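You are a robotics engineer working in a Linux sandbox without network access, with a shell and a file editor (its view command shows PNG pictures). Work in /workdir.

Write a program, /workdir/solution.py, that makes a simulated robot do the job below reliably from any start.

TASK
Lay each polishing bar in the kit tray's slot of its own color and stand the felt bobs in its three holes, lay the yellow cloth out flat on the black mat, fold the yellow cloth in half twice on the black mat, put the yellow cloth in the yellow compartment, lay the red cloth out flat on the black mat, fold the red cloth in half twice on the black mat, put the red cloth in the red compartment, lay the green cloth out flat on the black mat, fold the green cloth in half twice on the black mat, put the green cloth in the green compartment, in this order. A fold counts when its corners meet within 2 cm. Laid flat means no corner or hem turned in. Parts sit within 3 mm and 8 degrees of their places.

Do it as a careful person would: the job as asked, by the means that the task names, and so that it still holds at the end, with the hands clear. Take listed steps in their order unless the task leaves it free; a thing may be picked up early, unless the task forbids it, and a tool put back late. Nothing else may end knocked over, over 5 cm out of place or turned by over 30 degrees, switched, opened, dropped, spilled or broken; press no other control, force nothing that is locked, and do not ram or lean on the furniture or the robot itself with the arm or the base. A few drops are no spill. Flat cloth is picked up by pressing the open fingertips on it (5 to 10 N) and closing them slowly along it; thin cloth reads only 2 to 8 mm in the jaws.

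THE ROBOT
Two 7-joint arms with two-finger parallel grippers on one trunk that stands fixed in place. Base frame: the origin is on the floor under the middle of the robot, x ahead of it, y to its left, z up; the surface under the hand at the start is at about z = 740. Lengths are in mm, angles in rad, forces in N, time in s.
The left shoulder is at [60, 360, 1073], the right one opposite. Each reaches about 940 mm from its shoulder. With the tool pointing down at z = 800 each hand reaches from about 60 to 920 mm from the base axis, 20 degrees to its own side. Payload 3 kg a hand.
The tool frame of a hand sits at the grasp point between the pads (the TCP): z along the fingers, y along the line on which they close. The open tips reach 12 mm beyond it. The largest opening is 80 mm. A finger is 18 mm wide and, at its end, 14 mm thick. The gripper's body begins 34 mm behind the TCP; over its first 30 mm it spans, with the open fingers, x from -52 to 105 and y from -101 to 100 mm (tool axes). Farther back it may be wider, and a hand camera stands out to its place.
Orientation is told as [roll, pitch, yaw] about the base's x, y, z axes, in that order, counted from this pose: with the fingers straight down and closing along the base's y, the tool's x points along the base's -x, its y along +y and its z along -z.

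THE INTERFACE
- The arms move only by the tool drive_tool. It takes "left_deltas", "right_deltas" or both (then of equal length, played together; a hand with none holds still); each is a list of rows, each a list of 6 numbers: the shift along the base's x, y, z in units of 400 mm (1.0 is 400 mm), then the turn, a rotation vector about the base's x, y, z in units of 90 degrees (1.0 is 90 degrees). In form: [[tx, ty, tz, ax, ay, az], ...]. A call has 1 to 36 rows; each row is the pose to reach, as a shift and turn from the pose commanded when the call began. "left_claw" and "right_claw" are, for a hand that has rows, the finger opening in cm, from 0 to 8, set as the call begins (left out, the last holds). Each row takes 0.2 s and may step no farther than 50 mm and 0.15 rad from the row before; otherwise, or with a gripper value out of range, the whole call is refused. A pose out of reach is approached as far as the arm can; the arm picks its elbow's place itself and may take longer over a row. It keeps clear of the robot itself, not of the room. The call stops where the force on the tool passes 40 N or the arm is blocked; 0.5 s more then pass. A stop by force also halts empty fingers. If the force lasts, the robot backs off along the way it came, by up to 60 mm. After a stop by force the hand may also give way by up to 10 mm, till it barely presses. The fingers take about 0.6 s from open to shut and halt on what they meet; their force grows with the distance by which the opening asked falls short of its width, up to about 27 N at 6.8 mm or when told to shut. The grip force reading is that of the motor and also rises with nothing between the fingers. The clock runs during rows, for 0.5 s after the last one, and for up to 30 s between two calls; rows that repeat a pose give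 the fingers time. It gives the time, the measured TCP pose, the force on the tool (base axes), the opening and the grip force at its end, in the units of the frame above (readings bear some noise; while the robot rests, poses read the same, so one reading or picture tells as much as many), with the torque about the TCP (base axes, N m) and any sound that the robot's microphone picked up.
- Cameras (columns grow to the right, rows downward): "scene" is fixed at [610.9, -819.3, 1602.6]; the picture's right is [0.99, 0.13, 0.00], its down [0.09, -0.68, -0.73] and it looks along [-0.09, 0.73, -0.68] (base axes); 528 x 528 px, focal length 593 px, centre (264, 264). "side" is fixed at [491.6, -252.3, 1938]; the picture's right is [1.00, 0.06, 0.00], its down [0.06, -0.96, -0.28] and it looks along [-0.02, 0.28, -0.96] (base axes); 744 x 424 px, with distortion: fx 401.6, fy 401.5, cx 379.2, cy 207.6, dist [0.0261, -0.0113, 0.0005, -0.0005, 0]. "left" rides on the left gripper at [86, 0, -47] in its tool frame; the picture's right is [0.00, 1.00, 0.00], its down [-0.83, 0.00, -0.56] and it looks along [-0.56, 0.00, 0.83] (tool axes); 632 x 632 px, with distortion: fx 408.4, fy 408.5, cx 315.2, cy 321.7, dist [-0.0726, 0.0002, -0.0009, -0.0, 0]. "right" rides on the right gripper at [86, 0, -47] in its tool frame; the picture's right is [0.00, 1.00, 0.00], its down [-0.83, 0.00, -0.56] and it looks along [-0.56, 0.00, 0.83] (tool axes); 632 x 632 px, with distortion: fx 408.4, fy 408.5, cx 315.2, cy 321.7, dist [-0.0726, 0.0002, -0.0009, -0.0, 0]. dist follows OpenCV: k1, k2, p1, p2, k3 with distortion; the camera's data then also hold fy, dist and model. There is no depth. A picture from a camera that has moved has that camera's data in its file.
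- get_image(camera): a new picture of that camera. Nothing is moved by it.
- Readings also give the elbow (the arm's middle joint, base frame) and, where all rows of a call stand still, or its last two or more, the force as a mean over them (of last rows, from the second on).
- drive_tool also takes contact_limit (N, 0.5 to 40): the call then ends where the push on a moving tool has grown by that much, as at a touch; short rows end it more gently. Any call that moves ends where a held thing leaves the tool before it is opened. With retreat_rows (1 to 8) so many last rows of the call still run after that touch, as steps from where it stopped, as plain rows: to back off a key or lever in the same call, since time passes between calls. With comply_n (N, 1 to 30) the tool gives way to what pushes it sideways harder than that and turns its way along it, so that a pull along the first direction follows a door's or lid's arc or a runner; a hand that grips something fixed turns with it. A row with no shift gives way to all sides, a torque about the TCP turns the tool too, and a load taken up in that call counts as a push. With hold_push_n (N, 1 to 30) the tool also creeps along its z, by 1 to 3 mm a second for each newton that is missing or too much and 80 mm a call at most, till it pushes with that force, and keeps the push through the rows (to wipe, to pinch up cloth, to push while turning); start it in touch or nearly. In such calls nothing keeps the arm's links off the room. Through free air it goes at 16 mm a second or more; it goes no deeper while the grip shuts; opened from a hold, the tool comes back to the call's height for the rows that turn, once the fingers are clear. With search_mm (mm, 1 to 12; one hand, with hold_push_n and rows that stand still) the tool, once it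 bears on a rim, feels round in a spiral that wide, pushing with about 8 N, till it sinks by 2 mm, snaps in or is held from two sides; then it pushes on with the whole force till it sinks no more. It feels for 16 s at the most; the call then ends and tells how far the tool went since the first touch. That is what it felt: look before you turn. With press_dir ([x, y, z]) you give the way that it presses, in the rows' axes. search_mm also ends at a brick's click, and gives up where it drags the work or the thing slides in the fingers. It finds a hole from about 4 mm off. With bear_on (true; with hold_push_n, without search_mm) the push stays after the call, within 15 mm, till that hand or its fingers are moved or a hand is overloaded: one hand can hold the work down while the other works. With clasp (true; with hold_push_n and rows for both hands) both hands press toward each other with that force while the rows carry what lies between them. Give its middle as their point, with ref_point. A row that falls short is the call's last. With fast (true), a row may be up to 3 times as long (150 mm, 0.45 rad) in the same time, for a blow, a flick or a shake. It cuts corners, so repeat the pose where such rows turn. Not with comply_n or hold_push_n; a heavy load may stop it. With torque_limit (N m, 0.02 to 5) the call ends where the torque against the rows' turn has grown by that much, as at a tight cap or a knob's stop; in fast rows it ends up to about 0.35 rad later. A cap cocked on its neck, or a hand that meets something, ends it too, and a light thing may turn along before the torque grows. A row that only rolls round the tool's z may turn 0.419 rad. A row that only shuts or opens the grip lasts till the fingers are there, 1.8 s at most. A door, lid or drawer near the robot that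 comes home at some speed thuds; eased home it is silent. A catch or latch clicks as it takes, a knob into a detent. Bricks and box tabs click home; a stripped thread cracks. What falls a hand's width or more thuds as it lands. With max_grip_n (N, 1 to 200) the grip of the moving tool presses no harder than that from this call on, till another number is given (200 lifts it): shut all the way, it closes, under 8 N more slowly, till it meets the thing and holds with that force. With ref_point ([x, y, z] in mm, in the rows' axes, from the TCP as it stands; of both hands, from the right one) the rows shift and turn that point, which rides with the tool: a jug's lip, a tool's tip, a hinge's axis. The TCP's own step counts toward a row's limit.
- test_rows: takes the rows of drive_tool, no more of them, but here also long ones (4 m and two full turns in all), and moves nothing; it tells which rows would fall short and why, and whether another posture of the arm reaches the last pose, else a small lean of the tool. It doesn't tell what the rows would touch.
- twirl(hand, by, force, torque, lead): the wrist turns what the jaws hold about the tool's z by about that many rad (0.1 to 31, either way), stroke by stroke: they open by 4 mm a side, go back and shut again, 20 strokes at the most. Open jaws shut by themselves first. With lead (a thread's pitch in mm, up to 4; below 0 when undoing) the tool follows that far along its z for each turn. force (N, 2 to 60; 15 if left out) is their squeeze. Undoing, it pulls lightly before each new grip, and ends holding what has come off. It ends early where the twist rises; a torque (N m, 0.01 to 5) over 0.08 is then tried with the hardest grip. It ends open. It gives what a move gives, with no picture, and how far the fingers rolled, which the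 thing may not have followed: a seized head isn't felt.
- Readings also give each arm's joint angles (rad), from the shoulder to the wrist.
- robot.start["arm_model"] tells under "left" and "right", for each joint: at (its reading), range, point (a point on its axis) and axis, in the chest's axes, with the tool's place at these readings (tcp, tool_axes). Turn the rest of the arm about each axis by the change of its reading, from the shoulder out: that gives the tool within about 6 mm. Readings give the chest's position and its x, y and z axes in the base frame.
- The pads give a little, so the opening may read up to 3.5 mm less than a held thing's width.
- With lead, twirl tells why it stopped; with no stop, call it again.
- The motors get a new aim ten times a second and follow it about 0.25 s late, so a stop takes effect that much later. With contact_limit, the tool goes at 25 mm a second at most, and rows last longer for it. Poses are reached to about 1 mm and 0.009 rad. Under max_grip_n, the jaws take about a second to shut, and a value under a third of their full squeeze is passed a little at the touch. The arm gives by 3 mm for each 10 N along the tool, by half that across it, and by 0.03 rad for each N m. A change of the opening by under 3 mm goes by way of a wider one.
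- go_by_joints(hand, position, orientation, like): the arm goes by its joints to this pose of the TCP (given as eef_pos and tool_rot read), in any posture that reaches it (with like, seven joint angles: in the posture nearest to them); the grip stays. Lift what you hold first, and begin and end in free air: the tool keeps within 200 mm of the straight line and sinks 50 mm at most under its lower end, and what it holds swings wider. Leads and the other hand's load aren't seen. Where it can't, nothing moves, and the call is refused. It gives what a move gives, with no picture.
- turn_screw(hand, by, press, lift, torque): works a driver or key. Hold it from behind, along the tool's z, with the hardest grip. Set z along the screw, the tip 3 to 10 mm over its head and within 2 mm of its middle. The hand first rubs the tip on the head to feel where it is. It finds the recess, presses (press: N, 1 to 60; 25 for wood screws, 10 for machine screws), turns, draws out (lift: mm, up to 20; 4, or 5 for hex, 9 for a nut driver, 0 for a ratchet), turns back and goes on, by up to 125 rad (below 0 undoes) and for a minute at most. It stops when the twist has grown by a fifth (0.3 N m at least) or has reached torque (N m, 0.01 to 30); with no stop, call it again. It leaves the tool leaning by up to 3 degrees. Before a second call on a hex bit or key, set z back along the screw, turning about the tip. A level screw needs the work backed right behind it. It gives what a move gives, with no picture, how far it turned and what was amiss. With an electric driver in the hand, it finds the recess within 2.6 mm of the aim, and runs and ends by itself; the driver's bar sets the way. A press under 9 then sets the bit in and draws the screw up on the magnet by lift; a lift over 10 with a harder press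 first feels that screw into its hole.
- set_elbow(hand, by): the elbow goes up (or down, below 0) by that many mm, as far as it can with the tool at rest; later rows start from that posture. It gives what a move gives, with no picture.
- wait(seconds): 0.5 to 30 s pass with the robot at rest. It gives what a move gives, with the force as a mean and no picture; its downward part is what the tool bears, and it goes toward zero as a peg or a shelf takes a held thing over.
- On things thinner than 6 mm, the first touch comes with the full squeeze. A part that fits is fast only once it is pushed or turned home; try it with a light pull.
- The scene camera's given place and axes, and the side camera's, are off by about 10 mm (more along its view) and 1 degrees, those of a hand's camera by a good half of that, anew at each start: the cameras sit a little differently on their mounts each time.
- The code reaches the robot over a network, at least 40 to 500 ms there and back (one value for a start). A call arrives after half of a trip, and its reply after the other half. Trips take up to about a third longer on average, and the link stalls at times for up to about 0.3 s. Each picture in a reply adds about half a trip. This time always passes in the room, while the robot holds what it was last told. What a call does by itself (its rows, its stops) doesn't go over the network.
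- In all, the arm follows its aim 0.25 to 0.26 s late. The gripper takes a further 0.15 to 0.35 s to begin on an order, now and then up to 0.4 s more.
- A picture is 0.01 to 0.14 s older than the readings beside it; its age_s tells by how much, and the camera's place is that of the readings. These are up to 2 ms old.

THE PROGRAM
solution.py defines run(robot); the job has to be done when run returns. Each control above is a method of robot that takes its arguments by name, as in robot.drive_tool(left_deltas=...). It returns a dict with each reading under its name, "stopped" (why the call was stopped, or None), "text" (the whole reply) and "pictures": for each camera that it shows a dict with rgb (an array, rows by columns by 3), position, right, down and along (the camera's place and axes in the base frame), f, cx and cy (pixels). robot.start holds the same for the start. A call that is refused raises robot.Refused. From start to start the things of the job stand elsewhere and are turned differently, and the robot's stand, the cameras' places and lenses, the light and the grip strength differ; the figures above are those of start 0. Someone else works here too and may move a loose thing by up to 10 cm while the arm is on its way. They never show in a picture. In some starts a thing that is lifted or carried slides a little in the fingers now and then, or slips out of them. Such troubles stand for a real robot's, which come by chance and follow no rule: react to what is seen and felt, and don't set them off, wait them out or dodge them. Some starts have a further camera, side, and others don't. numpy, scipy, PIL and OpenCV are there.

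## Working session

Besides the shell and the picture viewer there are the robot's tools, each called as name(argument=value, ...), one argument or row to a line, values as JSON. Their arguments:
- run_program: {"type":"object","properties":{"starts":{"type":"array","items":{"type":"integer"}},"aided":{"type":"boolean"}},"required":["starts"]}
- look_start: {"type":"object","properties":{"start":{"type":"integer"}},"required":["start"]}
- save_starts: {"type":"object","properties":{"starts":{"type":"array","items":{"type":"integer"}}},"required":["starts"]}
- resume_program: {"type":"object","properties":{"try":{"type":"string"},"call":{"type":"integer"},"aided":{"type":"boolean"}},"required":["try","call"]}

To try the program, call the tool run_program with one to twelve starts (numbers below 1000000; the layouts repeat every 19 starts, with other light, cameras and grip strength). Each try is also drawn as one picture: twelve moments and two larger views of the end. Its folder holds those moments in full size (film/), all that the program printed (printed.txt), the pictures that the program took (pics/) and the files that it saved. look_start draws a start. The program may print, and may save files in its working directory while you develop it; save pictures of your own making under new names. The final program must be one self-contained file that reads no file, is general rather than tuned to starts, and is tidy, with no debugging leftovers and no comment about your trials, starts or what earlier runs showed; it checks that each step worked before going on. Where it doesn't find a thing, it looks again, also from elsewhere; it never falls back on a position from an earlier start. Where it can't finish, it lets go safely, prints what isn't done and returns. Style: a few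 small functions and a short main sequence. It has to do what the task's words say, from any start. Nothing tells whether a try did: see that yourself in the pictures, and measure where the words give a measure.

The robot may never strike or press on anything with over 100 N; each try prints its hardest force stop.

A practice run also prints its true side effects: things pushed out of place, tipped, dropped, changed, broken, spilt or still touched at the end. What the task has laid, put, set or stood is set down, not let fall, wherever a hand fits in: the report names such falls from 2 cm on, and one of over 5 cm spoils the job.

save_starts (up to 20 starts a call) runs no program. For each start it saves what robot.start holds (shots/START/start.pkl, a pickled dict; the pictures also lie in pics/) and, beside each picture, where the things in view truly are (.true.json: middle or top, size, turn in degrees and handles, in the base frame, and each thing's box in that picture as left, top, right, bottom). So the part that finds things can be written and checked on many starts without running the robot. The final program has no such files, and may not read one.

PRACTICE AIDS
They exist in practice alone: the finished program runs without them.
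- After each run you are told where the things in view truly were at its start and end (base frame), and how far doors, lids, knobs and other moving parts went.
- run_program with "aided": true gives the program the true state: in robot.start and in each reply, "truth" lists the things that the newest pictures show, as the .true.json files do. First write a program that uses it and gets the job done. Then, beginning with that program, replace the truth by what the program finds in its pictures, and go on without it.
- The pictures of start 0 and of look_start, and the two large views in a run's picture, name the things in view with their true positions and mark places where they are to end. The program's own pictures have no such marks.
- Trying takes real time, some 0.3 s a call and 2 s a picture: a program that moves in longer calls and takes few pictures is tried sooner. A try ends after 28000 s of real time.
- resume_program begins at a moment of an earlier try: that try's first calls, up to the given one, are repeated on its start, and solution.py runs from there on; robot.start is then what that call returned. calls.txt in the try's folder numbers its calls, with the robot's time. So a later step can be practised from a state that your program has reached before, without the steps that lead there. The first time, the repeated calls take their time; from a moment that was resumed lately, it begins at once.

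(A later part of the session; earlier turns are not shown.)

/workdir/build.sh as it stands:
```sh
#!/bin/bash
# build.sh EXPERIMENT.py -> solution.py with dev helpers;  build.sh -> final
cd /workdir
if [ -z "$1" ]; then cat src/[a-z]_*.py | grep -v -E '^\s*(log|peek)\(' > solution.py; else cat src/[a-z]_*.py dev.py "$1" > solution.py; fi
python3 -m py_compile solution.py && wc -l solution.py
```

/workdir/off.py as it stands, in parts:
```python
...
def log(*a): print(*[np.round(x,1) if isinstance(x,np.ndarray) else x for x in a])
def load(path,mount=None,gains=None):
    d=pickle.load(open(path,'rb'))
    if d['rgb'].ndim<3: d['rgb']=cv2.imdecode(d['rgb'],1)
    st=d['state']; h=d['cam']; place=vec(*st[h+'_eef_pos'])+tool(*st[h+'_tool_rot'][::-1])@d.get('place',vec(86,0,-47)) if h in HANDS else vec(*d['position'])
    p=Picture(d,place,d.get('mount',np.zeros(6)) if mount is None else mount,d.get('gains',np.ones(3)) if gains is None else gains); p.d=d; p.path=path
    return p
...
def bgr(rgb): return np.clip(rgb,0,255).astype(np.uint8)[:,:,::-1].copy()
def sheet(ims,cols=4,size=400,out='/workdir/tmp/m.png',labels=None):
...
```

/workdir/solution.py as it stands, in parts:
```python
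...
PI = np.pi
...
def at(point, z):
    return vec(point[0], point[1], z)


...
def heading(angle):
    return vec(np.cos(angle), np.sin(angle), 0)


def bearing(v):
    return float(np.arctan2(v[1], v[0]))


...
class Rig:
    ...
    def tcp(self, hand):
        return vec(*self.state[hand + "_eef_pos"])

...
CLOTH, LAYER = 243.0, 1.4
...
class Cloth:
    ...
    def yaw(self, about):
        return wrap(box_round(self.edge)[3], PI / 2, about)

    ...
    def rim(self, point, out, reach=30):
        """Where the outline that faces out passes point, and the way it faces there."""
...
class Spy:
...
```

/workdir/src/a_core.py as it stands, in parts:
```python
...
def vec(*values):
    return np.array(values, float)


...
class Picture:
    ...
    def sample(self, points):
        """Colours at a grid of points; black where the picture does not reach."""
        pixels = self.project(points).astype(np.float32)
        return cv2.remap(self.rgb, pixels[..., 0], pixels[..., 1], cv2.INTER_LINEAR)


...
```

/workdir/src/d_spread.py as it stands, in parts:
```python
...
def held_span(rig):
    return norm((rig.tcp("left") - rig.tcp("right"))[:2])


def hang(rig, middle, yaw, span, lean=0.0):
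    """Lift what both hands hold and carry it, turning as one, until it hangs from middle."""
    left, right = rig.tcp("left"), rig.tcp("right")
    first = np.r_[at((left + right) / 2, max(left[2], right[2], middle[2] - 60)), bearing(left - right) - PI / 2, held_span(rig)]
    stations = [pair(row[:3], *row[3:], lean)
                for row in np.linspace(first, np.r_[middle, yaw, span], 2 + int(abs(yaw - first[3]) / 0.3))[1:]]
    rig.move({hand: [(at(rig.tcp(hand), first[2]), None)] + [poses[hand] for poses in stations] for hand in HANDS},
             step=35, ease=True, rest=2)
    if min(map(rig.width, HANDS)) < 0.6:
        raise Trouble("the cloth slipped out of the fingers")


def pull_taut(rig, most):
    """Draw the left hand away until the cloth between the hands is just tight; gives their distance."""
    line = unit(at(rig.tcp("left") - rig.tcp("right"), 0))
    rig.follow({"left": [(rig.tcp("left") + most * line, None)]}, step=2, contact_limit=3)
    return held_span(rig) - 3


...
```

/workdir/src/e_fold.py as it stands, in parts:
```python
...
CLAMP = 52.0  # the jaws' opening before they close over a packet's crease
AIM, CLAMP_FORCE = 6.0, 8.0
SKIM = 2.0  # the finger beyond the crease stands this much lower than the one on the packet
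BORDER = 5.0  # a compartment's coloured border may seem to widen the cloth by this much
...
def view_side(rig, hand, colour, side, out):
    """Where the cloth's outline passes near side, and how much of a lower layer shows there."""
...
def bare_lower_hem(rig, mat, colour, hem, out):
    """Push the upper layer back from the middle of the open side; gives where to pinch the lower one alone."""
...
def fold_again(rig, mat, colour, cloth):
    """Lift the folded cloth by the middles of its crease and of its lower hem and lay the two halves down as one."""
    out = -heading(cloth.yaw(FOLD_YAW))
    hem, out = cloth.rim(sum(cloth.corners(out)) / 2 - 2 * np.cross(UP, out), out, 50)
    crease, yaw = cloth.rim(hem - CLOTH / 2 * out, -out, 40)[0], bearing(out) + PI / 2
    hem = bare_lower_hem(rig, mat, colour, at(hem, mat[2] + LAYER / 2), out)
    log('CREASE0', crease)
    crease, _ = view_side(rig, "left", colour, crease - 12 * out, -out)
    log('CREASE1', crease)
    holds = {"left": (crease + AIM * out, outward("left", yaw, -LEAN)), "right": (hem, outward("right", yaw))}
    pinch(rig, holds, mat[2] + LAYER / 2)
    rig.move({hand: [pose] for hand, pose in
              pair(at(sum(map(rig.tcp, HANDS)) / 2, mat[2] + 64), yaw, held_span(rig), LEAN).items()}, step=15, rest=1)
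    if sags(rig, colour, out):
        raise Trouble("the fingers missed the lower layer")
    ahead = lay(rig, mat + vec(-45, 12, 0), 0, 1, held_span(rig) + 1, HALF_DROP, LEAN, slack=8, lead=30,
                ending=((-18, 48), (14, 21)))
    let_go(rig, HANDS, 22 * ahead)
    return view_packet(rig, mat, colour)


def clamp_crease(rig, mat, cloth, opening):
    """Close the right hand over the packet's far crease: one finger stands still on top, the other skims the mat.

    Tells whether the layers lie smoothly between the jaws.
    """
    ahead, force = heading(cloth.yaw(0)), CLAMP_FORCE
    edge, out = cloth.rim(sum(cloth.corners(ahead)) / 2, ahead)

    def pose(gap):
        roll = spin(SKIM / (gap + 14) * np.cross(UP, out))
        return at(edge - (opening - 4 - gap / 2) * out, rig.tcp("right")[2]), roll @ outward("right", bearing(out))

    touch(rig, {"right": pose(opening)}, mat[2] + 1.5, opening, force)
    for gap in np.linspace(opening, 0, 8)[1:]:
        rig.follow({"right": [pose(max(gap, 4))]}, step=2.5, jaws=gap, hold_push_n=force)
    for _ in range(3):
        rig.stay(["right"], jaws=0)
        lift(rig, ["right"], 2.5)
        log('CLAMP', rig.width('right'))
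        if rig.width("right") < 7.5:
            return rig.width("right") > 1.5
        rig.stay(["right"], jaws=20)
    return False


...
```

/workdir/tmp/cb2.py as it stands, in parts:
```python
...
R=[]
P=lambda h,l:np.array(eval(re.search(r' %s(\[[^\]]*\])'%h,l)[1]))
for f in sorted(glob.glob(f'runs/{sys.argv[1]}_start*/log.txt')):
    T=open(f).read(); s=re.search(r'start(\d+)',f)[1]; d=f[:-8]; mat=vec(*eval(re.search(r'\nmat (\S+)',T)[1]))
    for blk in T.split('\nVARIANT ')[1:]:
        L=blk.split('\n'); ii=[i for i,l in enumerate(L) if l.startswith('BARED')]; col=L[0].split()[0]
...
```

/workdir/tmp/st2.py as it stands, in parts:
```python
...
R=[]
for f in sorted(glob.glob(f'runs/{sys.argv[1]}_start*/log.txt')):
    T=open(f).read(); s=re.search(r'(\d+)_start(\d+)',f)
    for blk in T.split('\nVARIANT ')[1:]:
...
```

```bash
cd /workdir && cat > tmp/v2.py <<'E'
from off import *
import off; off.log=lambda *a:0
import sys,re
P=lambda h,l:np.array(eval(re.search(r' %s(\[[^\]]*\])'%h,l)[1]))
ims=[];lab=[]; lo,hi=float(sys.argv[2]),float(sys.argv[3])
for f in sorted(glob.glob(f'runs/{sys.argv[1]}_start*/log.txt')):
    T=open(f).read(); s=re.search(r'start(\d+)',f)[1]; d=f[:-8]; mat=vec(*eval(re.search(r'\nmat (\S+)',T)[1])); L=T.split('\n')
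    C=[i for i,l in enumerate(L) if l.startswith('CLOTH')]
    for i,j in zip(C,C[1:]):
        M=L[i:j]
        if not any('open_up/let_go' in l for l in M) or any('VARIANT' in l for l in M): continue
        sh=float(L[j].split()[1])
        if not lo<=sh<hi: continue
        l=P('l',[l for l in M if 'open_up/pinch/touch/press' in l][0]); pin=[eval(x[x.index('[('):])[0][2] for x in M if x.startswith('PINCH')]
        tl=[x for x in M if 'pull_taut' in x][0]
        for k in (i,j):
            p=load(f'{d}/s{int(L[k-1].split()[1]):03d}.pkl'); g=mat+np.arange(190,-190,-1.5)[:,None,None]*vec(1,0,0)+np.arange(190,-190,-1.5)[:,None]*vec(0,1,0)
            im=bgr(p.sample(g))
            if k==i: cv2.circle(im,(int((190-(l-mat)[1])/1.5),int((190-(l-mat)[0])/1.5)),4,(255,0,255),-1)
            if k==i or len(sys.argv)<5: ims.append(im); lab.append(f'{s} {pin}' if k==i else '%.2f %s'%(sh,re.search(r'row \d+',tl)[0] if 'row' in tl else ''))
sheet(ims[:48],8,190,labels=lab)
E
./py tmp/v2.py '03[01]' 0 0.69
```

```text
(no output)
```

View /workdir/tmp/m.png

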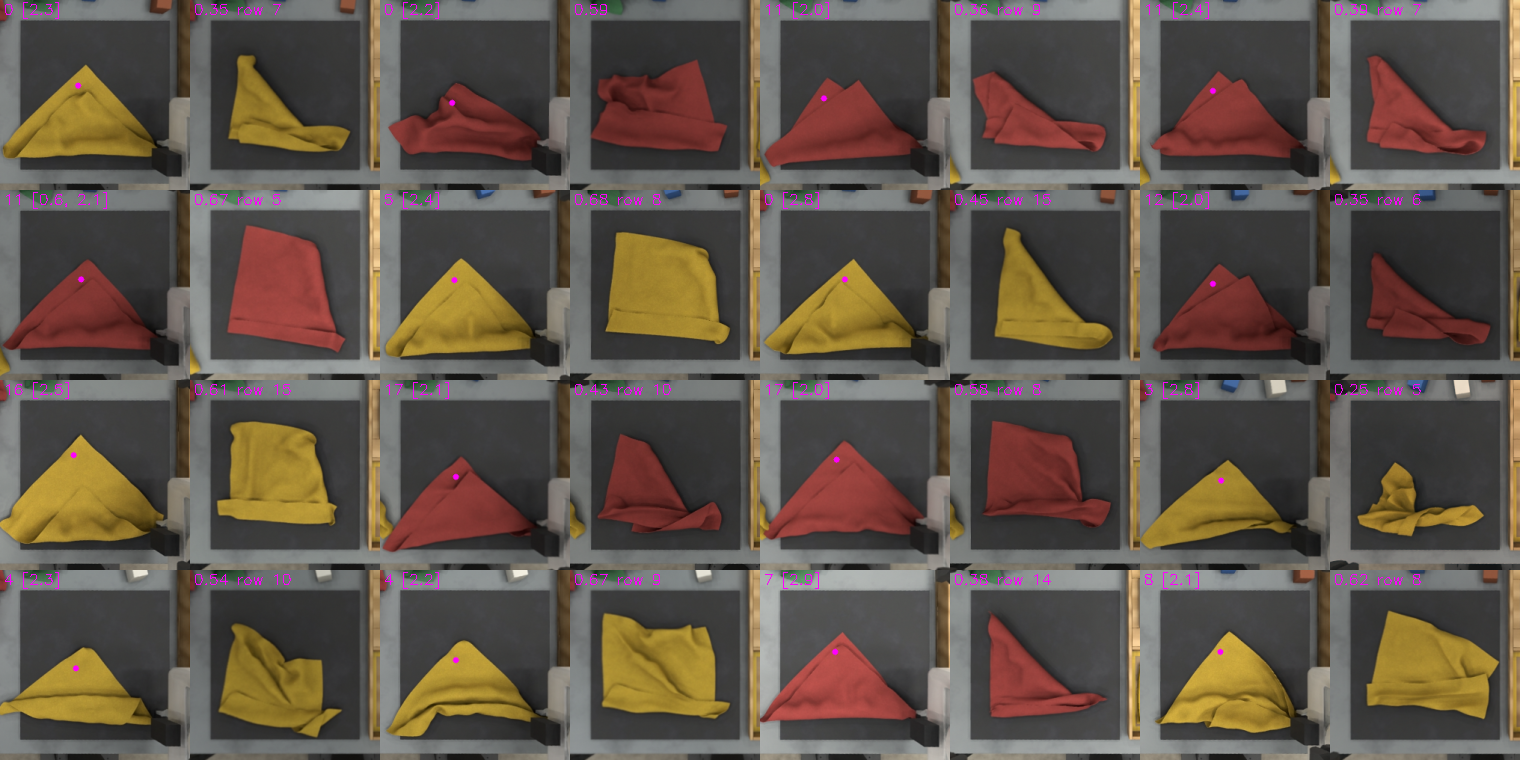

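```bash
cd /workdir && python3 - <<'E'
p='src/e_fold.py'; s=open(p).read()
s=s.replace("AIM, CLAMP_FORCE = 6.0, 8.0\n","").replace("heading(cloth.yaw(0)), CLAMP_FORCE","heading(cloth.yaw(0)), 11").replace("crease + AIM * out","crease + 3.5 * out")
old=s[s.index("    crease, yaw = cloth.rim(hem - CLOTH"):s.index('    holds = {"left": (crease')]
new='''    crease, yaw = cloth.rim(hem - CLOTH / 2 * out, -out, 40)[0], bearing(out) + PI / 2
    hem = bare_lower_hem(rig, mat, colour, at(hem, mat[2] + LAYER / 2), out)
    crease, _ = view_side(rig, "left", colour, crease - 12 * out, -out)
'''
s=s.replace(old,new)
open(p,'w').write(s)
E
cat > exp/e21.py <<'E'
_run=run
def run(robot):
    robot=Spy(robot); _run(robot)
def peek(*a): pass
E
./build.sh exp/e21.py && ./py tmp/mock.py parts 2>&1| tail -14; ./build.sh; python3 -m pyflakes solution.py 2>&1 | head; awk 'length>125' solution.py | wc -l; grep -n -E "log|peek|truth|open\(|pickle" solution.py; grep -n "#" solution.py | grep -v -- "-----" | cut -c1-190
```

```text
1454 solution.py
solution.py:239: UserWarning: Gimbal lock detected. Setting third angle to zero since it is not possible to uniquely determine all angles.
laying the brown bar: done
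laying the white bar: done
laying the blue bar: done
standing bob 1: done
standing bob 2: done
standing bob 3: done
packing the yellow cloth: done
packing the red cloth: done
packing the green cloth: done
the kit is packed
1370 solution.py
python3.13: No module named pyflakes
1
1134:    light = gaussian_filter1d(np.log(light + 5), 3, axis=0)
19:TIP = 12.0  # the fingertips reach this far beyond the TCP
20:COLOURS = {  # ranges of hue and saturation
292:EDGE_BLUR = 0.8  # a dark thing looks smaller than it is, and so this much farther away
293:CALIBRATION_VIEWS = ((0.0, 0.3, 400), (1.3, -0.05, 400), (2.3, 0.25, 370), (3.2, 0.6, 340))  # yaw, pitch, distance
386:          (-200, 0, 450, 0), (-200, 250, 450, 0), (-100, -400, 450, 0))  # dx, dy, distance, yaw
446:# face: length, width and slack of the top as seen; levels: its likely heights; grip: the TCP's depth below it;
447:# sink: how deep the part goes into its seat; play: how far the top of a seated one may lie off the middle
455:CELLS = {"yellow": (-1, 0), "red": (-1, -1), "green": (0, -1)}  # counted from the cell with the slots
524:    for height in (38, 32):  # short, slow moves take up the play of the arm
690:MEET = 17.5  # the corners of a fold are to lie no farther apart than this
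799:PINCH = 48.0  # the jaws' opening before a pinch
800:TUCK, HIGH_TUCK = -0.06, (0.1, -0.22)  # these leans keep the right hand's camera above the bars, and above the bobs
801:INSET, TAB = 14.0, 10.0  # a hem is pinched this far from its ends, and so much of it sticks out
802:NEAREST = 262.0  # the arms get no hem nearer to the robot than this
803:SKEW = 0.06  # a cloth laid at this angle leaves room for both arms at its near and far hems
914:HANG_AHEAD, HANG_HEIGHT = 495.0, 530.0  # there, before the robot and above the mat, both wrists turn freely
1105:HALF_DROP = (CLOTH - PINCH) / 2  # each half hangs this deep from a pinch on the middle line
1106:FOLD_YAW = PI / 4  # the first fold is laid this way, so that both arms reach the second
1107:CLAMP = 52.0  # the jaws' opening before they close over a packet's crease
1108:SKIM = 2.0  # the finger beyond the crease stands this much lower than the one on the packet
1109:BORDER = 5.0  # a compartment's coloured border may seem to widen the cloth by this much
1110:LEAN = 0.15  # the hands lean apart by this much to stand close together
1111:BARE = 13.0  # so much of the lower layer has to show before the fingers can pinch it
1249:    depth = CLOTH / 2 - opening + np.interp(rig.width("right"), [3, 5.5], [17, 6])  # a thin hold is a shallow one
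```

```bash
cd /workdir && cat > tmp/lint.py <<'E'
import ast,builtins,re
src=open('solution.py').read(); t=ast.parse(src)
loads={n.id for n in ast.walk(t) if isinstance(n,ast.Name) and isinstance(n.ctx,ast.Load)}|{n.attr for n in ast.walk(t) if isinstance(n,ast.Attribute)}
top=set()
for n in t.body:
    if isinstance(n,(ast.FunctionDef,ast.ClassDef)): top.add(n.name)
    elif isinstance(n,(ast.Import,ast.ImportFrom)): top|={a.asname or a.name for a in n.names}
    else: top|={m.id for m in ast.walk(n) if isinstance(m,ast.Name) and isinstance(m.ctx,ast.Store)}
print('unused top',top-loads)
fs=[n for n in t.body if isinstance(n,ast.FunctionDef)]+[m for n in t.body if isinstance(n,ast.ClassDef) for m in n.body if isinstance(m,ast.FunctionDef)]
for f in fs:
    st={n.id for n in ast.walk(f) if isinstance(n,ast.Name) and isinstance(n.ctx,ast.Store)}|{n.arg for n in ast.walk(f) if isinstance(n,ast.arg)}|{n.name for n in ast.walk(f) if isinstance(n,(ast.FunctionDef,ast.ExceptHandler)) and n is not f and n.name}
    ld={n.id for n in ast.walk(f) if isinstance(n,ast.Name) and isinstance(n.ctx,ast.Load)}
    if st-ld-{'_','self'}: print(f.name,'unused',st-ld-{'_','self'})
    if ld-st-top-set(dir(builtins)): print(f.name,'undefined',ld-st-top-set(dir(builtins)))
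    if f.name not in loads: print('unused fn',f.name)
print(len(fs),'functions; longest',max((f.end_lineno-f.lineno,f.name) for f in fs),[i+1 for i,l in enumerate(src.split('\n')) if len(l)>125])
E
python3 tmp/lint.py; awk 'length>125' solution.py
```

```text
unused top {'run'}
unused fn run
unused fn __init__
unused fn __init__
unused fn __init__
unused fn __init__
unused fn __init__
131 functions; longest (22, 'fit_mounts') [880]
    first = np.r_[at((left + right) / 2, max(left[2], right[2], middle[2] - 60)), bearing(left - right) - PI / 2, held_span(rig)]
```

```bash
cd /workdir && python3 - <<'E'
p='src/d_spread.py'; s=open(p).read()
s=s.replace('''    first = np.r_[at((left + right) / 2, max(left[2], right[2], middle[2] - 60)), bearing(left - right) - PI / 2, held_span(rig)]
''','''    height = max(left[2], right[2], middle[2] - 60)
    first = np.r_[at((left + right) / 2, height), bearing(left - right) - PI / 2, held_span(rig)]
''').replace("[(at(rig.tcp(hand), first[2]), None)]","[(at(rig.tcp(hand), height), None)]")
open(p,'w').write(s)
E
./build.sh exp/e21.py && ./py tmp/mock.py parts 2>&1| tail -2; ./build.sh; python3 tmp/lint.py | tail -1; mkdir -p old/v32 && cp src/*.py solution.py old/v32/; python3 -c "print([(s,s%19) for s in (72,74,76,77,78,79,80,81,82,83,84,85)])"
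```

```text
1455 solution.py
packing the green cloth: done
the kit is packed
1371 solution.py
131 functions; longest (22, 'fit_mounts') []
[(72, 15), (74, 17), (76, 0), (77, 1), (78, 2), (79, 3), (80, 4), (81, 5), (82, 6), (83, 7), (84, 8), (85, 9)]
```

run_program(
  starts=[72,74,76,77,78,79,80,81,82,83,84,85],
)

```text
start 72: the program ran to its end; ended at 2553 s after 1370 calls; force stops 51, the hardest at 40 N; side effects: none; picture: runs/032_start72/film.png
truly, at the start (base frame, mm): felt bob middle [712.0, -91.0, 772.0], turned -108.0 degrees; felt bob middle [700.0, -129.0, 772.0], turned -108.0 degrees; felt bob middle [688.0, -167.0, 772.0], turned -108.0 degrees; white polishing bar middle [676.0, 103.0, 752.0], turned -84.0 degrees; brown polishing bar middle [640.0, 48.0, 752.0], turned -92.0 degrees; blue polishing bar middle [694.0, 154.0, 752.0], turned -88.0 degrees; yellow cloth middle [380.0, 434.0, 755.0]; black mat top [430.0, 180.0, 743.0], turned -90.0 degrees; yellow compartment top [377.0, -72.0, 746.0], turned -90.0 degrees; red cloth middle [552.0, 430.0, 753.0]; red compartment top [377.0, -238.0, 746.0], turned -90.0 degrees; green cloth middle [666.0, 286.0, 755.0]; green compartment top [543.0, -238.0, 746.0], turned -90.0 degrees; hose tail middle [510.0, -495.0, 776.0], turned -90.0 degrees; cream impeller middle [417.0, -500.0, 746.0], turned -68.0 degrees; cream impeller middle [417.0, -585.0, 746.0], turned -99.0 degrees
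truly, at the end (base frame, mm): felt bob middle [608.0, -23.0, 780.0], turned -107.0 degrees; felt bob middle [607.0, -75.0, 780.0], turned -148.0 degrees; felt bob middle [606.0, -127.0, 780.0], turned -150.0 degrees; white polishing bar middle [545.0, -22.0, 775.0], turned -91.0 degrees; brown polishing bar middle [544.0, -74.0, 775.0], turned -91.0 degrees; blue polishing bar middle [543.0, -125.0, 775.0], turned -91.0 degrees; yellow cloth middle [381.0, -70.0, 751.0]; black mat top [430.0, 180.0, 743.0], turned -90.0 degrees; yellow compartment top [378.0, -72.0, 746.0], turned -91.0 degrees; red cloth middle [374.0, -243.0, 751.0]; red compartment top [376.0, -238.0, 746.0], turned -91.0 degrees; green cloth middle [539.0, -242.0, 751.0]; green compartment top [542.0, -240.0, 746.0], turned -91.0 degrees; red poppet middle [510.0, -439.0, 765.0], turned -90.0 degrees; hose tail middle [510.0, -495.0, 776.0], turned -90.0 degrees; small drilled block middle [510.0, -465.0, 751.0], turned -90.0 degrees
laying the brown bar: done
laying the white bar: done
laying the blue bar: done
standing bob 1: done
standing bob 2: done
standing bob 3: done
packing the yellow cloth: done
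packing the red cloth: the cloth does not lie flat
packing the red cloth: the first fold is not neat
packing the red cloth: the fingers missed the cloth
packing the red cloth: the cloth stays rolled up
packing the red cloth: the cloth does not lie flat
packing the red cloth: the hanging cloth shows no tip
packing the red cloth: done
packing the green cloth: done
the kit is packed

start 74: the program ran to its end; ended at 1760 s after 982 calls; force stops 2, the hardest at 40 N; side effects: none; picture: runs/032_start74/film.png
truly, at the start (base frame, mm): felt bob middle [811.0, -42.0, 772.0], turned -106.0 degrees; felt bob middle [800.0, -81.0, 772.0], turned -106.0 degrees; felt bob middle [789.0, -119.0, 772.0], turned -106.0 degrees; white polishing bar middle [784.0, 114.0, 752.0], turned -91.0 degrees; brown polishing bar middle [789.0, 52.0, 752.0], turned -88.0 degrees; blue polishing bar middle [764.0, 173.0, 752.0], turned -109.0 degrees; yellow cloth middle [480.0, 434.0, 755.0]; black mat top [530.0, 180.0, 743.0], turned -90.0 degrees; yellow compartment top [477.0, -72.0, 746.0], turned -90.0 degrees; red cloth middle [652.0, 430.0, 753.0]; red compartment top [477.0, -238.0, 746.0], turned -90.0 degrees; green cloth middle [766.0, 286.0, 755.0]; green compartment top [643.0, -238.0, 746.0], turned -90.0 degrees; polishing kit tray middle [560.0, -155.0, 757.0], turned -90.0 degrees; narrow drilled block middle [800.0, -81.0, 751.0], turned -106.0 degrees
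truly, at the end (base frame, mm): felt bob middle [709.0, -20.0, 780.0], turned -106.0 degrees; felt bob middle [709.0, -71.0, 780.0], turned -146.0 degrees; felt bob middle [708.0, -124.0, 780.0], turned -147.0 degrees; white polishing bar middle [647.0, -20.0, 775.0], turned -90.0 degrees; brown polishing bar middle [646.0, -72.0, 775.0], turned -90.0 degrees; blue polishing bar middle [646.0, -122.0, 775.0], turned -90.0 degrees; yellow cloth middle [478.0, -71.0, 751.0]; black mat top [530.0, 180.0, 743.0], turned -90.0 degrees; yellow compartment top [480.0, -70.0, 746.0], turned -90.0 degrees; red cloth middle [475.0, -238.0, 750.0]; red compartment top [479.0, -236.0, 746.0], turned -90.0 degrees; green cloth middle [641.0, -239.0, 751.0]; green compartment top [645.0, -237.0, 746.0], turned -90.0 degrees; cream impeller middle [435.0, -500.0, 746.0], turned -76.0 degrees; cream impeller middle [517.0, -500.0, 746.0], turned -68.0 degrees; red poppet middle [610.0, -439.0, 765.0], turned -90.0 degrees
laying the brown bar: done
laying the white bar: done
laying the blue bar: done
standing bob 1: done
standing bob 2: done
standing bob 3: done
packing the yellow cloth: done
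packing the red cloth: the cloth does not lie neatly in its compartment
packing the red cloth: done
packing the green cloth: the corners are 22 mm apart
packing the green cloth: done
the kit is packed

start 76: the program ran to its end; ended at 1646 s after 912 calls; force stops 1, the hardest at 40 N; side effects: none; picture: runs/032_start76/film.png
truly, at the start (base frame, mm): felt bob middle [728.0, -94.0, 772.0], turned -62.0 degrees; felt bob middle [747.0, -129.0, 772.0], turned -62.0 degrees; felt bob middle [766.0, -164.0, 772.0], turned -62.0 degrees; white polishing bar middle [732.0, 63.0, 752.0], turned -96.0 degrees; brown polishing bar middle [690.0, 1.0, 752.0], turned -97.0 degrees; blue polishing bar middle [714.0, 141.0, 752.0], turned -94.0 degrees; yellow cloth middle [429.0, 384.0, 755.0]; black mat top [480.0, 130.0, 743.0], turned -90.0 degrees; yellow compartment top [427.0, -122.0, 746.0], turned -90.0 degrees; red cloth middle [602.0, 380.0, 753.0]; red compartment top [427.0, -288.0, 746.0], turned -90.0 degrees; green cloth middle [716.0, 237.0, 755.0]; green compartment top [593.0, -288.0, 746.0], turned -90.0 degrees; polishing kit tray middle [510.0, -205.0, 757.0], turned -90.0 degrees; narrow drilled block middle [747.0, -129.0, 751.0], turned -62.0 degrees
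truly, at the end (base frame, mm): felt bob middle [659.0, -176.0, 780.0], turned -43.0 degrees; felt bob middle [659.0, -124.0, 780.0], turned -42.0 degrees; felt bob middle [660.0, -72.0, 780.0], turned -62.0 degrees; white polishing bar middle [596.0, -72.0, 775.0], turned -90.0 degrees; brown polishing bar middle [597.0, -124.0, 775.0], turned -90.0 degrees; blue polishing bar middle [596.0, -176.0, 775.0], turned -90.0 degrees; yellow cloth middle [427.0, -127.0, 750.0]; black mat top [480.0, 130.0, 743.0], turned -90.0 degrees; yellow compartment top [430.0, -122.0, 746.0], turned -90.0 degrees; red cloth middle [424.0, -290.0, 752.0]; red compartment top [429.0, -288.0, 746.0], turned -90.0 degrees; green cloth middle [591.0, -290.0, 751.0]; green compartment top [595.0, -289.0, 746.0], turned -90.0 degrees; red poppet middle [560.0, -489.0, 765.0], turned -90.0 degrees; hose tail middle [560.0, -545.0, 776.0], turned -90.0 degrees; cream impeller middle [385.0, -550.0, 746.0], turned -76.0 degrees
laying the brown bar: done
laying the white bar: done
laying the blue bar: done
standing bob 1: done
standing bob 2: done
standing bob 3: done
packing the yellow cloth: done
packing the red cloth: a corner is turned in
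packing the red cloth: the cloth does not lie flat
packing the red cloth: done
packing the green cloth: done
the kit is packed

start 77: the program ran to its end; ended at 3601 s after 1869 calls; force stops 15, the hardest at 40 N; side effects: none; picture: runs/032_start77/film.png
truly, at the start (base frame, mm): felt bob middle [761.0, -102.0, 772.0], turned -120.0 degrees; felt bob middle [741.0, -137.0, 772.0], turned -120.0 degrees; felt bob middle [721.0, -172.0, 772.0], turned -120.0 degrees; white polishing bar middle [714.0, 56.0, 752.0], turned -87.0 degrees; brown polishing bar middle [690.0, -2.0, 752.0], turned -92.0 degrees; blue polishing bar middle [722.0, 137.0, 752.0], turned -81.0 degrees; yellow cloth middle [429.0, 384.0, 755.0]; black mat top [480.0, 130.0, 743.0], turned -90.0 degrees; yellow compartment top [427.0, -122.0, 746.0], turned -90.0 degrees; red cloth middle [602.0, 380.0, 753.0]; red compartment top [427.0, -288.0, 746.0], turned -90.0 degrees; green cloth middle [716.0, 237.0, 755.0]; green compartment top [593.0, -288.0, 746.0], turned -90.0 degrees; polishing kit tray middle [510.0, -205.0, 757.0], turned -90.0 degrees; narrow drilled block middle [741.0, -137.0, 751.0], turned -120.0 degrees
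truly, at the end (base frame, mm): felt bob middle [657.0, -68.0, 780.0], turned -121.0 degrees; felt bob middle [657.0, -121.0, 780.0], turned -130.0 degrees; felt bob middle [657.0, -173.0, 780.0], turned -139.0 degrees; white polishing bar middle [595.0, -69.0, 775.0], turned -90.0 degrees; brown polishing bar middle [595.0, -120.0, 775.0], turned -90.0 degrees; blue polishing bar middle [595.0, -172.0, 775.0], turned -90.0 degrees; yellow cloth middle [424.0, -121.0, 751.0]; black mat top [480.0, 130.0, 743.0], turned -90.0 degrees; yellow compartment top [428.0, -120.0, 746.0], turned -90.0 degrees; red cloth middle [423.0, -290.0, 750.0]; red compartment top [428.0, -286.0, 746.0], turned -90.0 degrees; green cloth middle [590.0, -289.0, 751.0]; green compartment top [594.0, -286.0, 746.0], turned -90.0 degrees; red poppet middle [560.0, -489.0, 765.0], turned -90.0 degrees; hose tail middle [560.0, -545.0, 776.0], turned -90.0 degrees; cream impeller middle [467.0, -550.0, 746.0], turned -68.0 degrees
laying the brown bar: done
laying the white bar: done
laying the blue bar: done
standing bob 1: done
standing bob 2: done
standing bob 3: done
packing the yellow cloth: the second fold is not neat
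packing the yellow cloth: the fingers missed the lower layer
packing the yellow cloth: the corners are 28 mm apart
packing the yellow cloth: done
packing the red cloth: done
packing the green cloth: the hands do not get to the cloth
packing the green cloth: the second fold is not neat
packing the green cloth: the hem is too short for both hands
packing the green cloth: a corner is turned in
packing the green cloth: the second fold is not neat
packing the green cloth: a corner is turned in
packing the green cloth: done
the kit is packed

start 78: the program ran to its end; ended at 1513 s after 693 calls; force stops 2, the hardest at 40 N; side effects: none; picture: runs/032_start78/film.png
truly, at the start (base frame, mm): felt bob middle [797.0, 0.0, 772.0], turned -66.0 degrees; felt bob middle [813.0, -37.0, 772.0], turned -66.0 degrees; felt bob middle [830.0, -73.0, 772.0], turned -66.0 degrees; white polishing bar middle [690.0, 58.0, 752.0], turned -87.0 degrees; brown polishing bar middle [701.0, 0.0, 752.0], turned -83.0 degrees; blue polishing bar middle [736.0, 131.0, 752.0], turned -77.0 degrees; yellow cloth middle [430.0, 384.0, 755.0]; black mat top [480.0, 130.0, 743.0], turned -90.0 degrees; yellow compartment top [427.0, -122.0, 746.0], turned -90.0 degrees; red cloth middle [602.0, 380.0, 753.0]; red compartment top [427.0, -288.0, 746.0], turned -90.0 degrees; green cloth middle [716.0, 236.0, 755.0]; green compartment top [593.0, -288.0, 746.0], turned -90.0 degrees; polishing kit tray middle [510.0, -205.0, 757.0], turned -90.0 degrees; narrow drilled block middle [813.0, -37.0, 751.0], turned -66.0 degrees; red poppet middle [560.0, -489.0, 765.0], turned -90.0 degrees
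truly, at the end (base frame, mm): felt bob middle [659.0, -174.0, 780.0], turned -47.0 degrees; felt bob middle [658.0, -122.0, 780.0], turned -66.0 degrees; felt bob middle [658.0, -70.0, 780.0], turned -66.0 degrees; white polishing bar middle [596.0, -71.0, 775.0], turned -90.0 degrees; brown polishing bar middle [596.0, -123.0, 775.0], turned -90.0 degrees; blue polishing bar middle [595.0, -175.0, 775.0], turned -90.0 degrees; yellow cloth middle [426.0, -126.0, 750.0]; black mat top [480.0, 130.0, 743.0], turned -90.0 degrees; yellow compartment top [429.0, -122.0, 746.0], turned -90.0 degrees; red cloth middle [425.0, -292.0, 750.0]; red compartment top [429.0, -288.0, 746.0], turned -90.0 degrees; green cloth middle [606.0, -288.0, 749.0]; green compartment top [595.0, -288.0, 746.0], turned -90.0 degrees; red poppet middle [560.0, -489.0, 765.0], turned -90.0 degrees; hose tail middle [560.0, -545.0, 776.0], turned -90.0 degrees; cream impeller middle [467.0, -550.0, 746.0], turned -68.0 degrees
laying the brown bar: done
laying the white bar: done
laying the blue bar: done
standing bob 1: done
standing bob 2: done
standing bob 3: done
packing the yellow cloth: done
packing the red cloth: done
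packing the green cloth: done
the kit is packed

start 79: the program ran to its end; ended at 3139 s after 1571 calls; force stops 2, the hardest at 40 N; side effects: none; picture: runs/032_start79/film.png
truly, at the start (base frame, mm): felt bob middle [727.0, -129.0, 772.0], turned -59.0 degrees; felt bob middle [748.0, -164.0, 772.0], turned -59.0 degrees; felt bob middle [768.0, -198.0, 772.0], turned -59.0 degrees; white polishing bar middle [680.0, 59.0, 752.0], turned -82.0 degrees; brown polishing bar middle [712.0, 6.0, 752.0], turned -87.0 degrees; blue polishing bar middle [692.0, 133.0, 752.0], turned -108.0 degrees; yellow cloth middle [429.0, 384.0, 755.0]; black mat top [480.0, 130.0, 743.0], turned -90.0 degrees; yellow compartment top [427.0, -122.0, 746.0], turned -90.0 degrees; red cloth middle [602.0, 380.0, 753.0]; red compartment top [427.0, -288.0, 746.0], turned -90.0 degrees; green cloth middle [716.0, 237.0, 755.0]; green compartment top [593.0, -288.0, 746.0], turned -90.0 degrees; polishing kit tray middle [510.0, -205.0, 757.0], turned -90.0 degrees; narrow drilled block middle [748.0, -164.0, 751.0], turned -59.0 degrees
truly, at the end (base frame, mm): felt bob middle [659.0, -174.0, 780.0], turned -39.0 degrees; felt bob middle [659.0, -122.0, 780.0], turned -37.0 degrees; felt bob middle [658.0, -69.0, 780.0], turned -58.0 degrees; white polishing bar middle [596.0, -70.0, 775.0], turned -90.0 degrees; brown polishing bar middle [595.0, -122.0, 775.0], turned -90.0 degrees; blue polishing bar middle [596.0, -173.0, 775.0], turned -90.0 degrees; yellow cloth middle [426.0, -122.0, 751.0]; black mat top [480.0, 130.0, 743.0], turned -90.0 degrees; yellow compartment top [430.0, -122.0, 746.0], turned -90.0 degrees; red cloth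 middle [426.0, -288.0, 752.0]; red compartment top [430.0, -288.0, 746.0], turned -90.0 degrees; green cloth middle [593.0, -293.0, 750.0]; green compartment top [596.0, -288.0, 746.0], turned -90.0 degrees; red poppet middle [560.0, -489.0, 765.0], turned -90.0 degrees; hose tail middle [560.0, -545.0, 776.0], turned -90.0 degrees; cream impeller middle [467.0, -550.0, 746.0], turned -68.0 degrees
laying the brown bar: done
laying the white bar: done
laying the blue bar: done
standing bob 1: done
standing bob 2: done
standing bob 3: done
packing the yellow cloth: done
packing the red cloth: the cloth does not lie flat
packing the red cloth: the corners are 23 mm apart
packing the red cloth: the cloth does not lie flat
packing the red cloth: the cloth does not lie flat
packing the red cloth: the corners are 18 mm apart
packing the red cloth: a corner is turned in
packing the red cloth: a corner is turned in
packing the red cloth: the cloth does not lie flat
packing the red cloth: done
packing the green cloth: done
the kit is packed

start 80: the program ran to its end; ended at 1698 s after 960 calls; force stops 1, the hardest at 40 N; side effects: none; picture: runs/032_start80/film.png
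truly, at the start (base frame, mm): felt bob middle [762.0, -127.0, 772.0], turned -100.0 degrees; felt bob middle [755.0, -167.0, 772.0], turned -100.0 degrees; felt bob middle [748.0, -206.0, 772.0], turned -100.0 degrees; white polishing bar middle [693.0, 59.0, 752.0], turned -78.0 degrees; brown polishing bar middle [731.0, -1.0, 752.0], turned -95.0 degrees; blue polishing bar middle [741.0, 123.0, 752.0], turned -82.0 degrees; yellow cloth middle [430.0, 384.0, 755.0]; black mat top [480.0, 130.0, 743.0], turned -90.0 degrees; yellow compartment top [427.0, -122.0, 746.0], turned -90.0 degrees; red cloth middle [602.0, 380.0, 753.0]; red compartment top [427.0, -288.0, 746.0], turned -90.0 degrees; green cloth middle [716.0, 236.0, 755.0]; green compartment top [593.0, -288.0, 746.0], turned -90.0 degrees; cream impeller middle [385.0, -550.0, 746.0], turned -76.0 degrees; cream impeller middle [467.0, -550.0, 746.0], turned -68.0 degrees; cream impeller middle [385.0, -635.0, 746.0], turned -90.0 degrees
truly, at the end (base frame, mm): felt bob middle [658.0, -70.0, 780.0], turned -101.0 degrees; felt bob middle [658.0, -123.0, 780.0], turned -142.0 degrees; felt bob middle [657.0, -174.0, 780.0], turned -140.0 degrees; white polishing bar middle [595.0, -70.0, 775.0], turned -90.0 degrees; brown polishing bar middle [595.0, -122.0, 775.0], turned -90.0 degrees; blue polishing bar middle [594.0, -173.0, 775.0], turned -91.0 degrees; yellow cloth middle [426.0, -124.0, 750.0]; black mat top [480.0, 130.0, 743.0], turned -90.0 degrees; yellow compartment top [428.0, -121.0, 746.0], turned -90.0 degrees; red cloth middle [428.0, -284.0, 750.0]; red compartment top [427.0, -287.0, 746.0], turned -90.0 degrees; green cloth middle [590.0, -292.0, 751.0]; green compartment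 top [593.0, -288.0, 746.0], turned -90.0 degrees; red poppet middle [560.0, -489.0, 765.0], turned -90.0 degrees; hose tail middle [560.0, -545.0, 776.0], turned -90.0 degrees; cream impeller middle [467.0, -550.0, 746.0], turned -68.0 degrees
laying the brown bar: done
laying the white bar: the fingers missed the bar
laying the white bar: done
laying the blue bar: done
standing bob 1: done
standing bob 2: done
standing bob 3: done
packing the yellow cloth: done
packing the red cloth: the cloth does not lie flat
packing the red cloth: done
packing the green cloth: the second fold is not neat
packing the green cloth: done
the kit is packed

start 81: the program ran to its end; ended at 2660 s after 1427 calls; force stops 1, the hardest at 40 N; side effects: none; picture: runs/032_start81/film.png
truly, at the start (base frame, mm): felt bob middle [762.0, -82.0, 772.0], turned -62.0 degrees; felt bob middle [781.0, -117.0, 772.0], turned -62.0 degrees; felt bob middle [800.0, -152.0, 772.0], turned -62.0 degrees; white polishing bar middle [717.0, 60.0, 752.0], turned -82.0 degrees; brown polishing bar middle [701.0, 3.0, 752.0], turned -83.0 degrees; blue polishing bar middle [699.0, 124.0, 752.0], turned -73.0 degrees; yellow cloth middle [430.0, 384.0, 755.0]; black mat top [480.0, 130.0, 743.0], turned -90.0 degrees; yellow compartment top [427.0, -122.0, 746.0], turned -90.0 degrees; red cloth middle [602.0, 380.0, 753.0]; red compartment top [427.0, -288.0, 746.0], turned -90.0 degrees; green cloth middle [716.0, 236.0, 755.0]; green compartment top [593.0, -288.0, 746.0], turned -90.0 degrees; polishing kit tray middle [510.0, -205.0, 757.0], turned -90.0 degrees; narrow drilled block middle [781.0, -117.0, 751.0], turned -62.0 degrees; red poppet middle [560.0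, -489.0, 765.0], turned -90.0 degrees
truly, at the end (base frame, mm): felt bob middle [657.0, -171.0, 780.0], turned -42.0 degrees; felt bob middle [656.0, -119.0, 780.0], turned -42.0 degrees; felt bob middle [657.0, -67.0, 780.0], turned -60.0 degrees; white polishing bar middle [593.0, -67.0, 775.0], turned -89.0 degrees; brown polishing bar middle [593.0, -119.0, 775.0], turned -90.0 degrees; blue polishing bar middle [594.0, -171.0, 775.0], turned -90.0 degrees; yellow cloth middle [425.0, -120.0, 750.0]; black mat top [480.0, 130.0, 743.0], turned -90.0 degrees; yellow compartment top [428.0, -120.0, 746.0], turned -90.0 degrees; red cloth middle [423.0, -288.0, 750.0]; red compartment top [428.0, -286.0, 746.0], turned -90.0 degrees; green cloth middle [591.0, -288.0, 750.0]; green compartment top [594.0, -285.0, 746.0], turned -90.0 degrees; red poppet middle [560.0, -489.0, 765.0], turned -90.0 degrees; hose tail middle [560.0, -545.0, 776.0], turned -90.0 degrees; cream impeller middle [467.0, -550.0, 746.0], turned -68.0 degrees
laying the brown bar: done
laying the white bar: done
laying the blue bar: done
standing bob 1: done
standing bob 2: done
standing bob 3: done
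packing the yellow cloth: the cloth does not lie neatly in its compartment
packing the yellow cloth: the second fold is not neat
packing the yellow cloth: the cloth does not lie flat
packing the yellow cloth: done
packing the red cloth: done
packing the green cloth: the corners are 19 mm apart
packing the green cloth: done
the kit is packed

start 82: the program ran to its end; ended at 2076 s after 1047 calls; force stops 2, the hardest at 40 N; side effects: none; picture: runs/032_start82/film.png
truly, at the start (base frame, mm): felt bob middle [798.0, -35.0, 772.0], turned -102.0 degrees; felt bob middle [790.0, -74.0, 772.0], turned -102.0 degrees; felt bob middle [782.0, -113.0, 772.0], turned -102.0 degrees; white polishing bar middle [684.0, 70.0, 752.0], turned -95.0 degrees; brown polishing bar middle [678.0, 5.0, 752.0], turned -93.0 degrees; blue polishing bar middle [697.0, 130.0, 752.0], turned -88.0 degrees; yellow cloth middle [430.0, 384.0, 755.0]; black mat top [480.0, 130.0, 743.0], turned -90.0 degrees; yellow compartment top [427.0, -122.0, 746.0], turned -90.0 degrees; red cloth middle [602.0, 380.0, 753.0]; red compartment top [427.0, -288.0, 746.0], turned -90.0 degrees; green cloth middle [716.0, 236.0, 755.0]; green compartment top [593.0, -288.0, 746.0], turned -90.0 degrees; polishing kit tray middle [510.0, -205.0, 757.0], turned -90.0 degrees; narrow drilled block middle [790.0, -74.0, 751.0], turned -102.0 degrees; red poppet middle [560.0, -489.0, 765.0], turned -90.0 degrees
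truly, at the end (base frame, mm): felt bob middle [658.0, -71.0, 780.0], turned -103.0 degrees; felt bob middle [658.0, -123.0, 780.0], turned -123.0 degrees; felt bob middle [658.0, -174.0, 780.0], turned -142.0 degrees; white polishing bar middle [596.0, -71.0, 775.0], turned -90.0 degrees; brown polishing bar middle [595.0, -123.0, 775.0], turned -90.0 degrees; blue polishing bar middle [594.0, -174.0, 775.0], turned -91.0 degrees; yellow cloth middle [422.0, -118.0, 749.0]; black mat top [480.0, 130.0, 743.0], turned -90.0 degrees; yellow compartment top [429.0, -121.0, 746.0], turned -90.0 degrees; red cloth middle [430.0, -285.0, 750.0]; red compartment top [428.0, -287.0, 746.0], turned -90.0 degrees; green cloth middle [595.0, -287.0, 751.0]; green compartment top [594.0, -288.0, 746.0], turned -90.0 degrees; red poppet middle [560.0, -489.0, 765.0], turned -90.0 degrees; hose tail middle [560.0, -545.0, 776.0], turned -90.0 degrees; cream impeller middle [467.0, -550.0, 746.0], turned -68.0 degrees
laying the brown bar: done
laying the white bar: done
laying the blue bar: done
standing bob 1: done
standing bob 2: done
standing bob 3: done
packing the yellow cloth: the second fold is not neat
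packing the yellow cloth: done
packing the red cloth: done
packing the green cloth: a corner is turned in
packing the green cloth: a corner is turned in
packing the green cloth: done
the kit is packed

start 83: the program ran to its end; ended at 628 s after 347 calls; force stops 0; side effects: none; picture: runs/032_start83/film.png
truly, at the start (base frame, mm): felt bob middle [746.0, -133.0, 772.0], turned -85.0 degrees; felt bob middle [749.0, -173.0, 772.0], turned -85.0 degrees; felt bob middle [753.0, -212.0, 772.0], turned -85.0 degrees; white polishing bar middle [707.0, 57.0, 752.0], turned -77.0 degrees; brown polishing bar middle [690.0, -2.0, 752.0], turned -92.0 degrees; blue polishing bar middle [738.0, 131.0, 752.0], turned -76.0 degrees; yellow cloth middle [430.0, 384.0, 755.0]; black mat top [480.0, 130.0, 743.0], turned -90.0 degrees; yellow compartment top [427.0, -122.0, 746.0], turned -90.0 degrees; red cloth middle [602.0, 380.0, 753.0]; red compartment top [427.0, -288.0, 746.0], turned -90.0 degrees; green cloth middle [716.0, 236.0, 755.0]; green compartment top [593.0, -288.0, 746.0], turned -90.0 degrees; cream impeller middle [385.0, -550.0, 746.0], turned -76.0 degrees; cream impeller middle [467.0, -550.0, 746.0], turned -68.0 degrees; cream impeller middle [385.0, -635.0, 746.0], turned -90.0 degrees
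truly, at the end (base frame, mm): felt bob middle [663.0, -173.0, 780.0], turned -47.0 degrees; felt bob middle [701.0, -238.0, 749.0], turned -34.0 degrees; felt bob middle [761.0, -216.0, 772.0], turned -81.0 degrees; white polishing bar middle [600.0, -70.0, 775.0], turned -90.0 degrees; brown polishing bar middle [599.0, -122.0, 775.0], turned -90.0 degrees; blue polishing bar middle [600.0, -174.0, 775.0], turned -90.0 degrees; yellow cloth middle [430.0, 384.0, 755.0]; black mat top [480.0, 130.0, 743.0], turned -90.0 degrees; yellow compartment top [433.0, -121.0, 746.0], turned -90.0 degrees; red cloth middle [602.0, 380.0, 753.0]; red compartment top [433.0, -287.0, 746.0], turned -90.0 degrees; green cloth middle [716.0, 236.0, 755.0]; green compartment top [599.0, -287.0, 746.0], turned -90.0 degrees; red poppet middle [560.0, -489.0, 765.0], turned -90.0 degrees; hose tail middle [560.0, -545.0, 776.0], turned -90.0 degrees; cream impeller middle [467.0, -550.0, 746.0], turned -68.0 degrees
laying the brown bar: done
laying the white bar: done
laying the blue bar: done
standing bob 1: done
standing bob 2: stopped in row 1 (right hand): the held thing left the tool; the commanded pose is now the measured one
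standing bob 2: the fingers missed the fallen bob
standing bob 2: the fingers missed the fallen bob
standing bob 2: the fingers missed the fallen bob
standing bob 2: the fingers missed the fallen bob
standing bob 2: the fingers missed the fallen bob
not done: standing bob 2, standing bob 3, packing the yellow cloth, packing the red cloth, packing the green cloth

start 84: the program ran to its end; ended at 2701 s after 1338 calls; force stops 3, the hardest at 40 N; side effects: none; picture: runs/032_start84/film.png
truly, at the start (base frame, mm): felt bob middle [761.0, -61.0, 772.0], turned -96.0 degrees; felt bob middle [757.0, -101.0, 772.0], turned -96.0 degrees; felt bob middle [753.0, -141.0, 772.0], turned -96.0 degrees; white polishing bar middle [721.0, 51.0, 752.0], turned -81.0 degrees; brown polishing bar middle [690.0, -2.0, 752.0], turned -92.0 degrees; blue polishing bar middle [709.0, 144.0, 752.0], turned -91.0 degrees; yellow cloth middle [430.0, 384.0, 755.0]; black mat top [480.0, 130.0, 743.0], turned -90.0 degrees; yellow compartment top [427.0, -122.0, 746.0], turned -90.0 degrees; red cloth middle [602.0, 380.0, 753.0]; red compartment top [427.0, -288.0, 746.0], turned -90.0 degrees; green cloth middle [716.0, 236.0, 755.0]; green compartment top [593.0, -288.0, 746.0], turned -90.0 degrees; cream impeller middle [385.0, -550.0, 746.0], turned -76.0 degrees; cream impeller middle [467.0, -550.0, 746.0], turned -68.0 degrees; hose tail middle [560.0, -545.0, 776.0], turned -90.0 degrees
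truly, at the end (base frame, mm): felt bob middle [656.0, -70.0, 780.0], turned -96.0 degrees; felt bob middle [656.0, -122.0, 780.0], turned -134.0 degrees; felt bob middle [656.0, -174.0, 780.0], turned -133.0 degrees; white polishing bar middle [593.0, -71.0, 775.0], turned -90.0 degrees; brown polishing bar middle [592.0, -122.0, 775.0], turned -90.0 degrees; blue polishing bar middle [594.0, -173.0, 775.0], turned -90.0 degrees; yellow cloth middle [424.0, -126.0, 751.0]; black mat top [480.0, 130.0, 743.0], turned -90.0 degrees; yellow compartment top [427.0, -122.0, 746.0], turned -90.0 degrees; red cloth middle [424.0, -292.0, 751.0]; red compartment top [427.0, -288.0, 746.0], turned -90.0 degrees; green cloth middle [599.0, -279.0, 750.0]; green compartment top [593.0, -288.0, 746.0], turned -90.0 degrees; red poppet middle [560.0, -489.0, 765.0], turned -90.0 degrees; hose tail middle [560.0, -545.0, 776.0], turned -90.0 degrees; cream impeller middle [467.0, -550.0, 746.0], turned -68.0 degrees
laying the brown bar: done
laying the white bar: stopped in row 3 (left hand): the held thing left the tool; the commanded pose is now the measured one
laying the white bar: done
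laying the blue bar: done
standing bob 1: done
standing bob 2: done
standing bob 3: done
packing the yellow cloth: done
packing the red cloth: the cloth does not lie flat
packing the red cloth: the corners are 20 mm apart
packing the red cloth: the first fold is not neat
packing the red cloth: done
packing the green cloth: the cloth does not lie neatly in its compartment
packing the green cloth: done
the kit is packed

start 85: the program ran to its end; ended at 2982 s after 1663 calls; force stops 3, the hardest at 40 N; side effects: none; picture: runs/032_start85/film.png
truly, at the start (base frame, mm): felt bob middle [776.0, -63.0, 772.0], turned -120.0 degrees; felt bob middle [756.0, -98.0, 772.0], turned -120.0 degrees; felt bob middle [736.0, -132.0, 772.0], turned -120.0 degrees; white polishing bar middle [691.0, 50.0, 752.0], turned -83.0 degrees; brown polishing bar middle [690.0, -2.0, 752.0], turned -92.0 degrees; blue polishing bar middle [737.0, 112.0, 752.0], turned -79.0 degrees; yellow cloth middle [429.0, 384.0, 755.0]; black mat top [480.0, 130.0, 743.0], turned -90.0 degrees; yellow compartment top [427.0, -122.0, 746.0], turned -90.0 degrees; red cloth middle [602.0, 380.0, 753.0]; red compartment top [427.0, -288.0, 746.0], turned -90.0 degrees; green cloth middle [716.0, 237.0, 755.0]; green compartment top [593.0, -288.0, 746.0], turned -90.0 degrees; cream impeller middle [385.0, -550.0, 746.0], turned -76.0 degrees; cream impeller middle [467.0, -550.0, 746.0], turned -68.0 degrees; cream impeller middle [385.0, -635.0, 746.0], turned -90.0 degrees
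truly, at the end (base frame, mm): felt bob middle [659.0, -71.0, 780.0], turned -120.0 degrees; felt bob middle [659.0, -123.0, 780.0], turned -137.0 degrees; felt bob middle [659.0, -175.0, 780.0], turned -139.0 degrees; white polishing bar middle [595.0, -72.0, 775.0], turned -89.0 degrees; brown polishing bar middle [596.0, -124.0, 775.0], turned -89.0 degrees; blue polishing bar middle [597.0, -175.0, 775.0], turned -89.0 degrees; yellow cloth middle [427.0, -127.0, 751.0]; black mat top [480.0, 130.0, 743.0], turned -90.0 degrees; yellow compartment top [430.0, -125.0, 746.0], turned -90.0 degrees; red cloth middle [433.0, -292.0, 749.0]; red compartment top [432.0, -291.0, 746.0], turned -90.0 degrees; green cloth middle [592.0, -292.0, 750.0]; green compartment top [598.0, -290.0, 746.0], turned -90.0 degrees; red poppet middle [560.0, -489.0, 765.0], turned -90.0 degrees; hose tail middle [560.0, -545.0, 776.0], turned -90.0 degrees; cream impeller middle [467.0, -550.0, 746.0], turned -68.0 degrees
laying the brown bar: done
laying the white bar: done
laying the blue bar: done
standing bob 1: done
standing bob 2: done
standing bob 3: done
packing the yellow cloth: the cloth does not lie neatly in its compartment
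packing the yellow cloth: the second fold is not neat
packing the yellow cloth: done
packing the red cloth: done
packing the green cloth: the corners are 18 mm apart
packing the green cloth: the hands do not get to the cloth
packing the green cloth: the corners are 19 mm apart
packing the green cloth: the corners are 20 mm apart
packing the green cloth: done
the kit is packed
```

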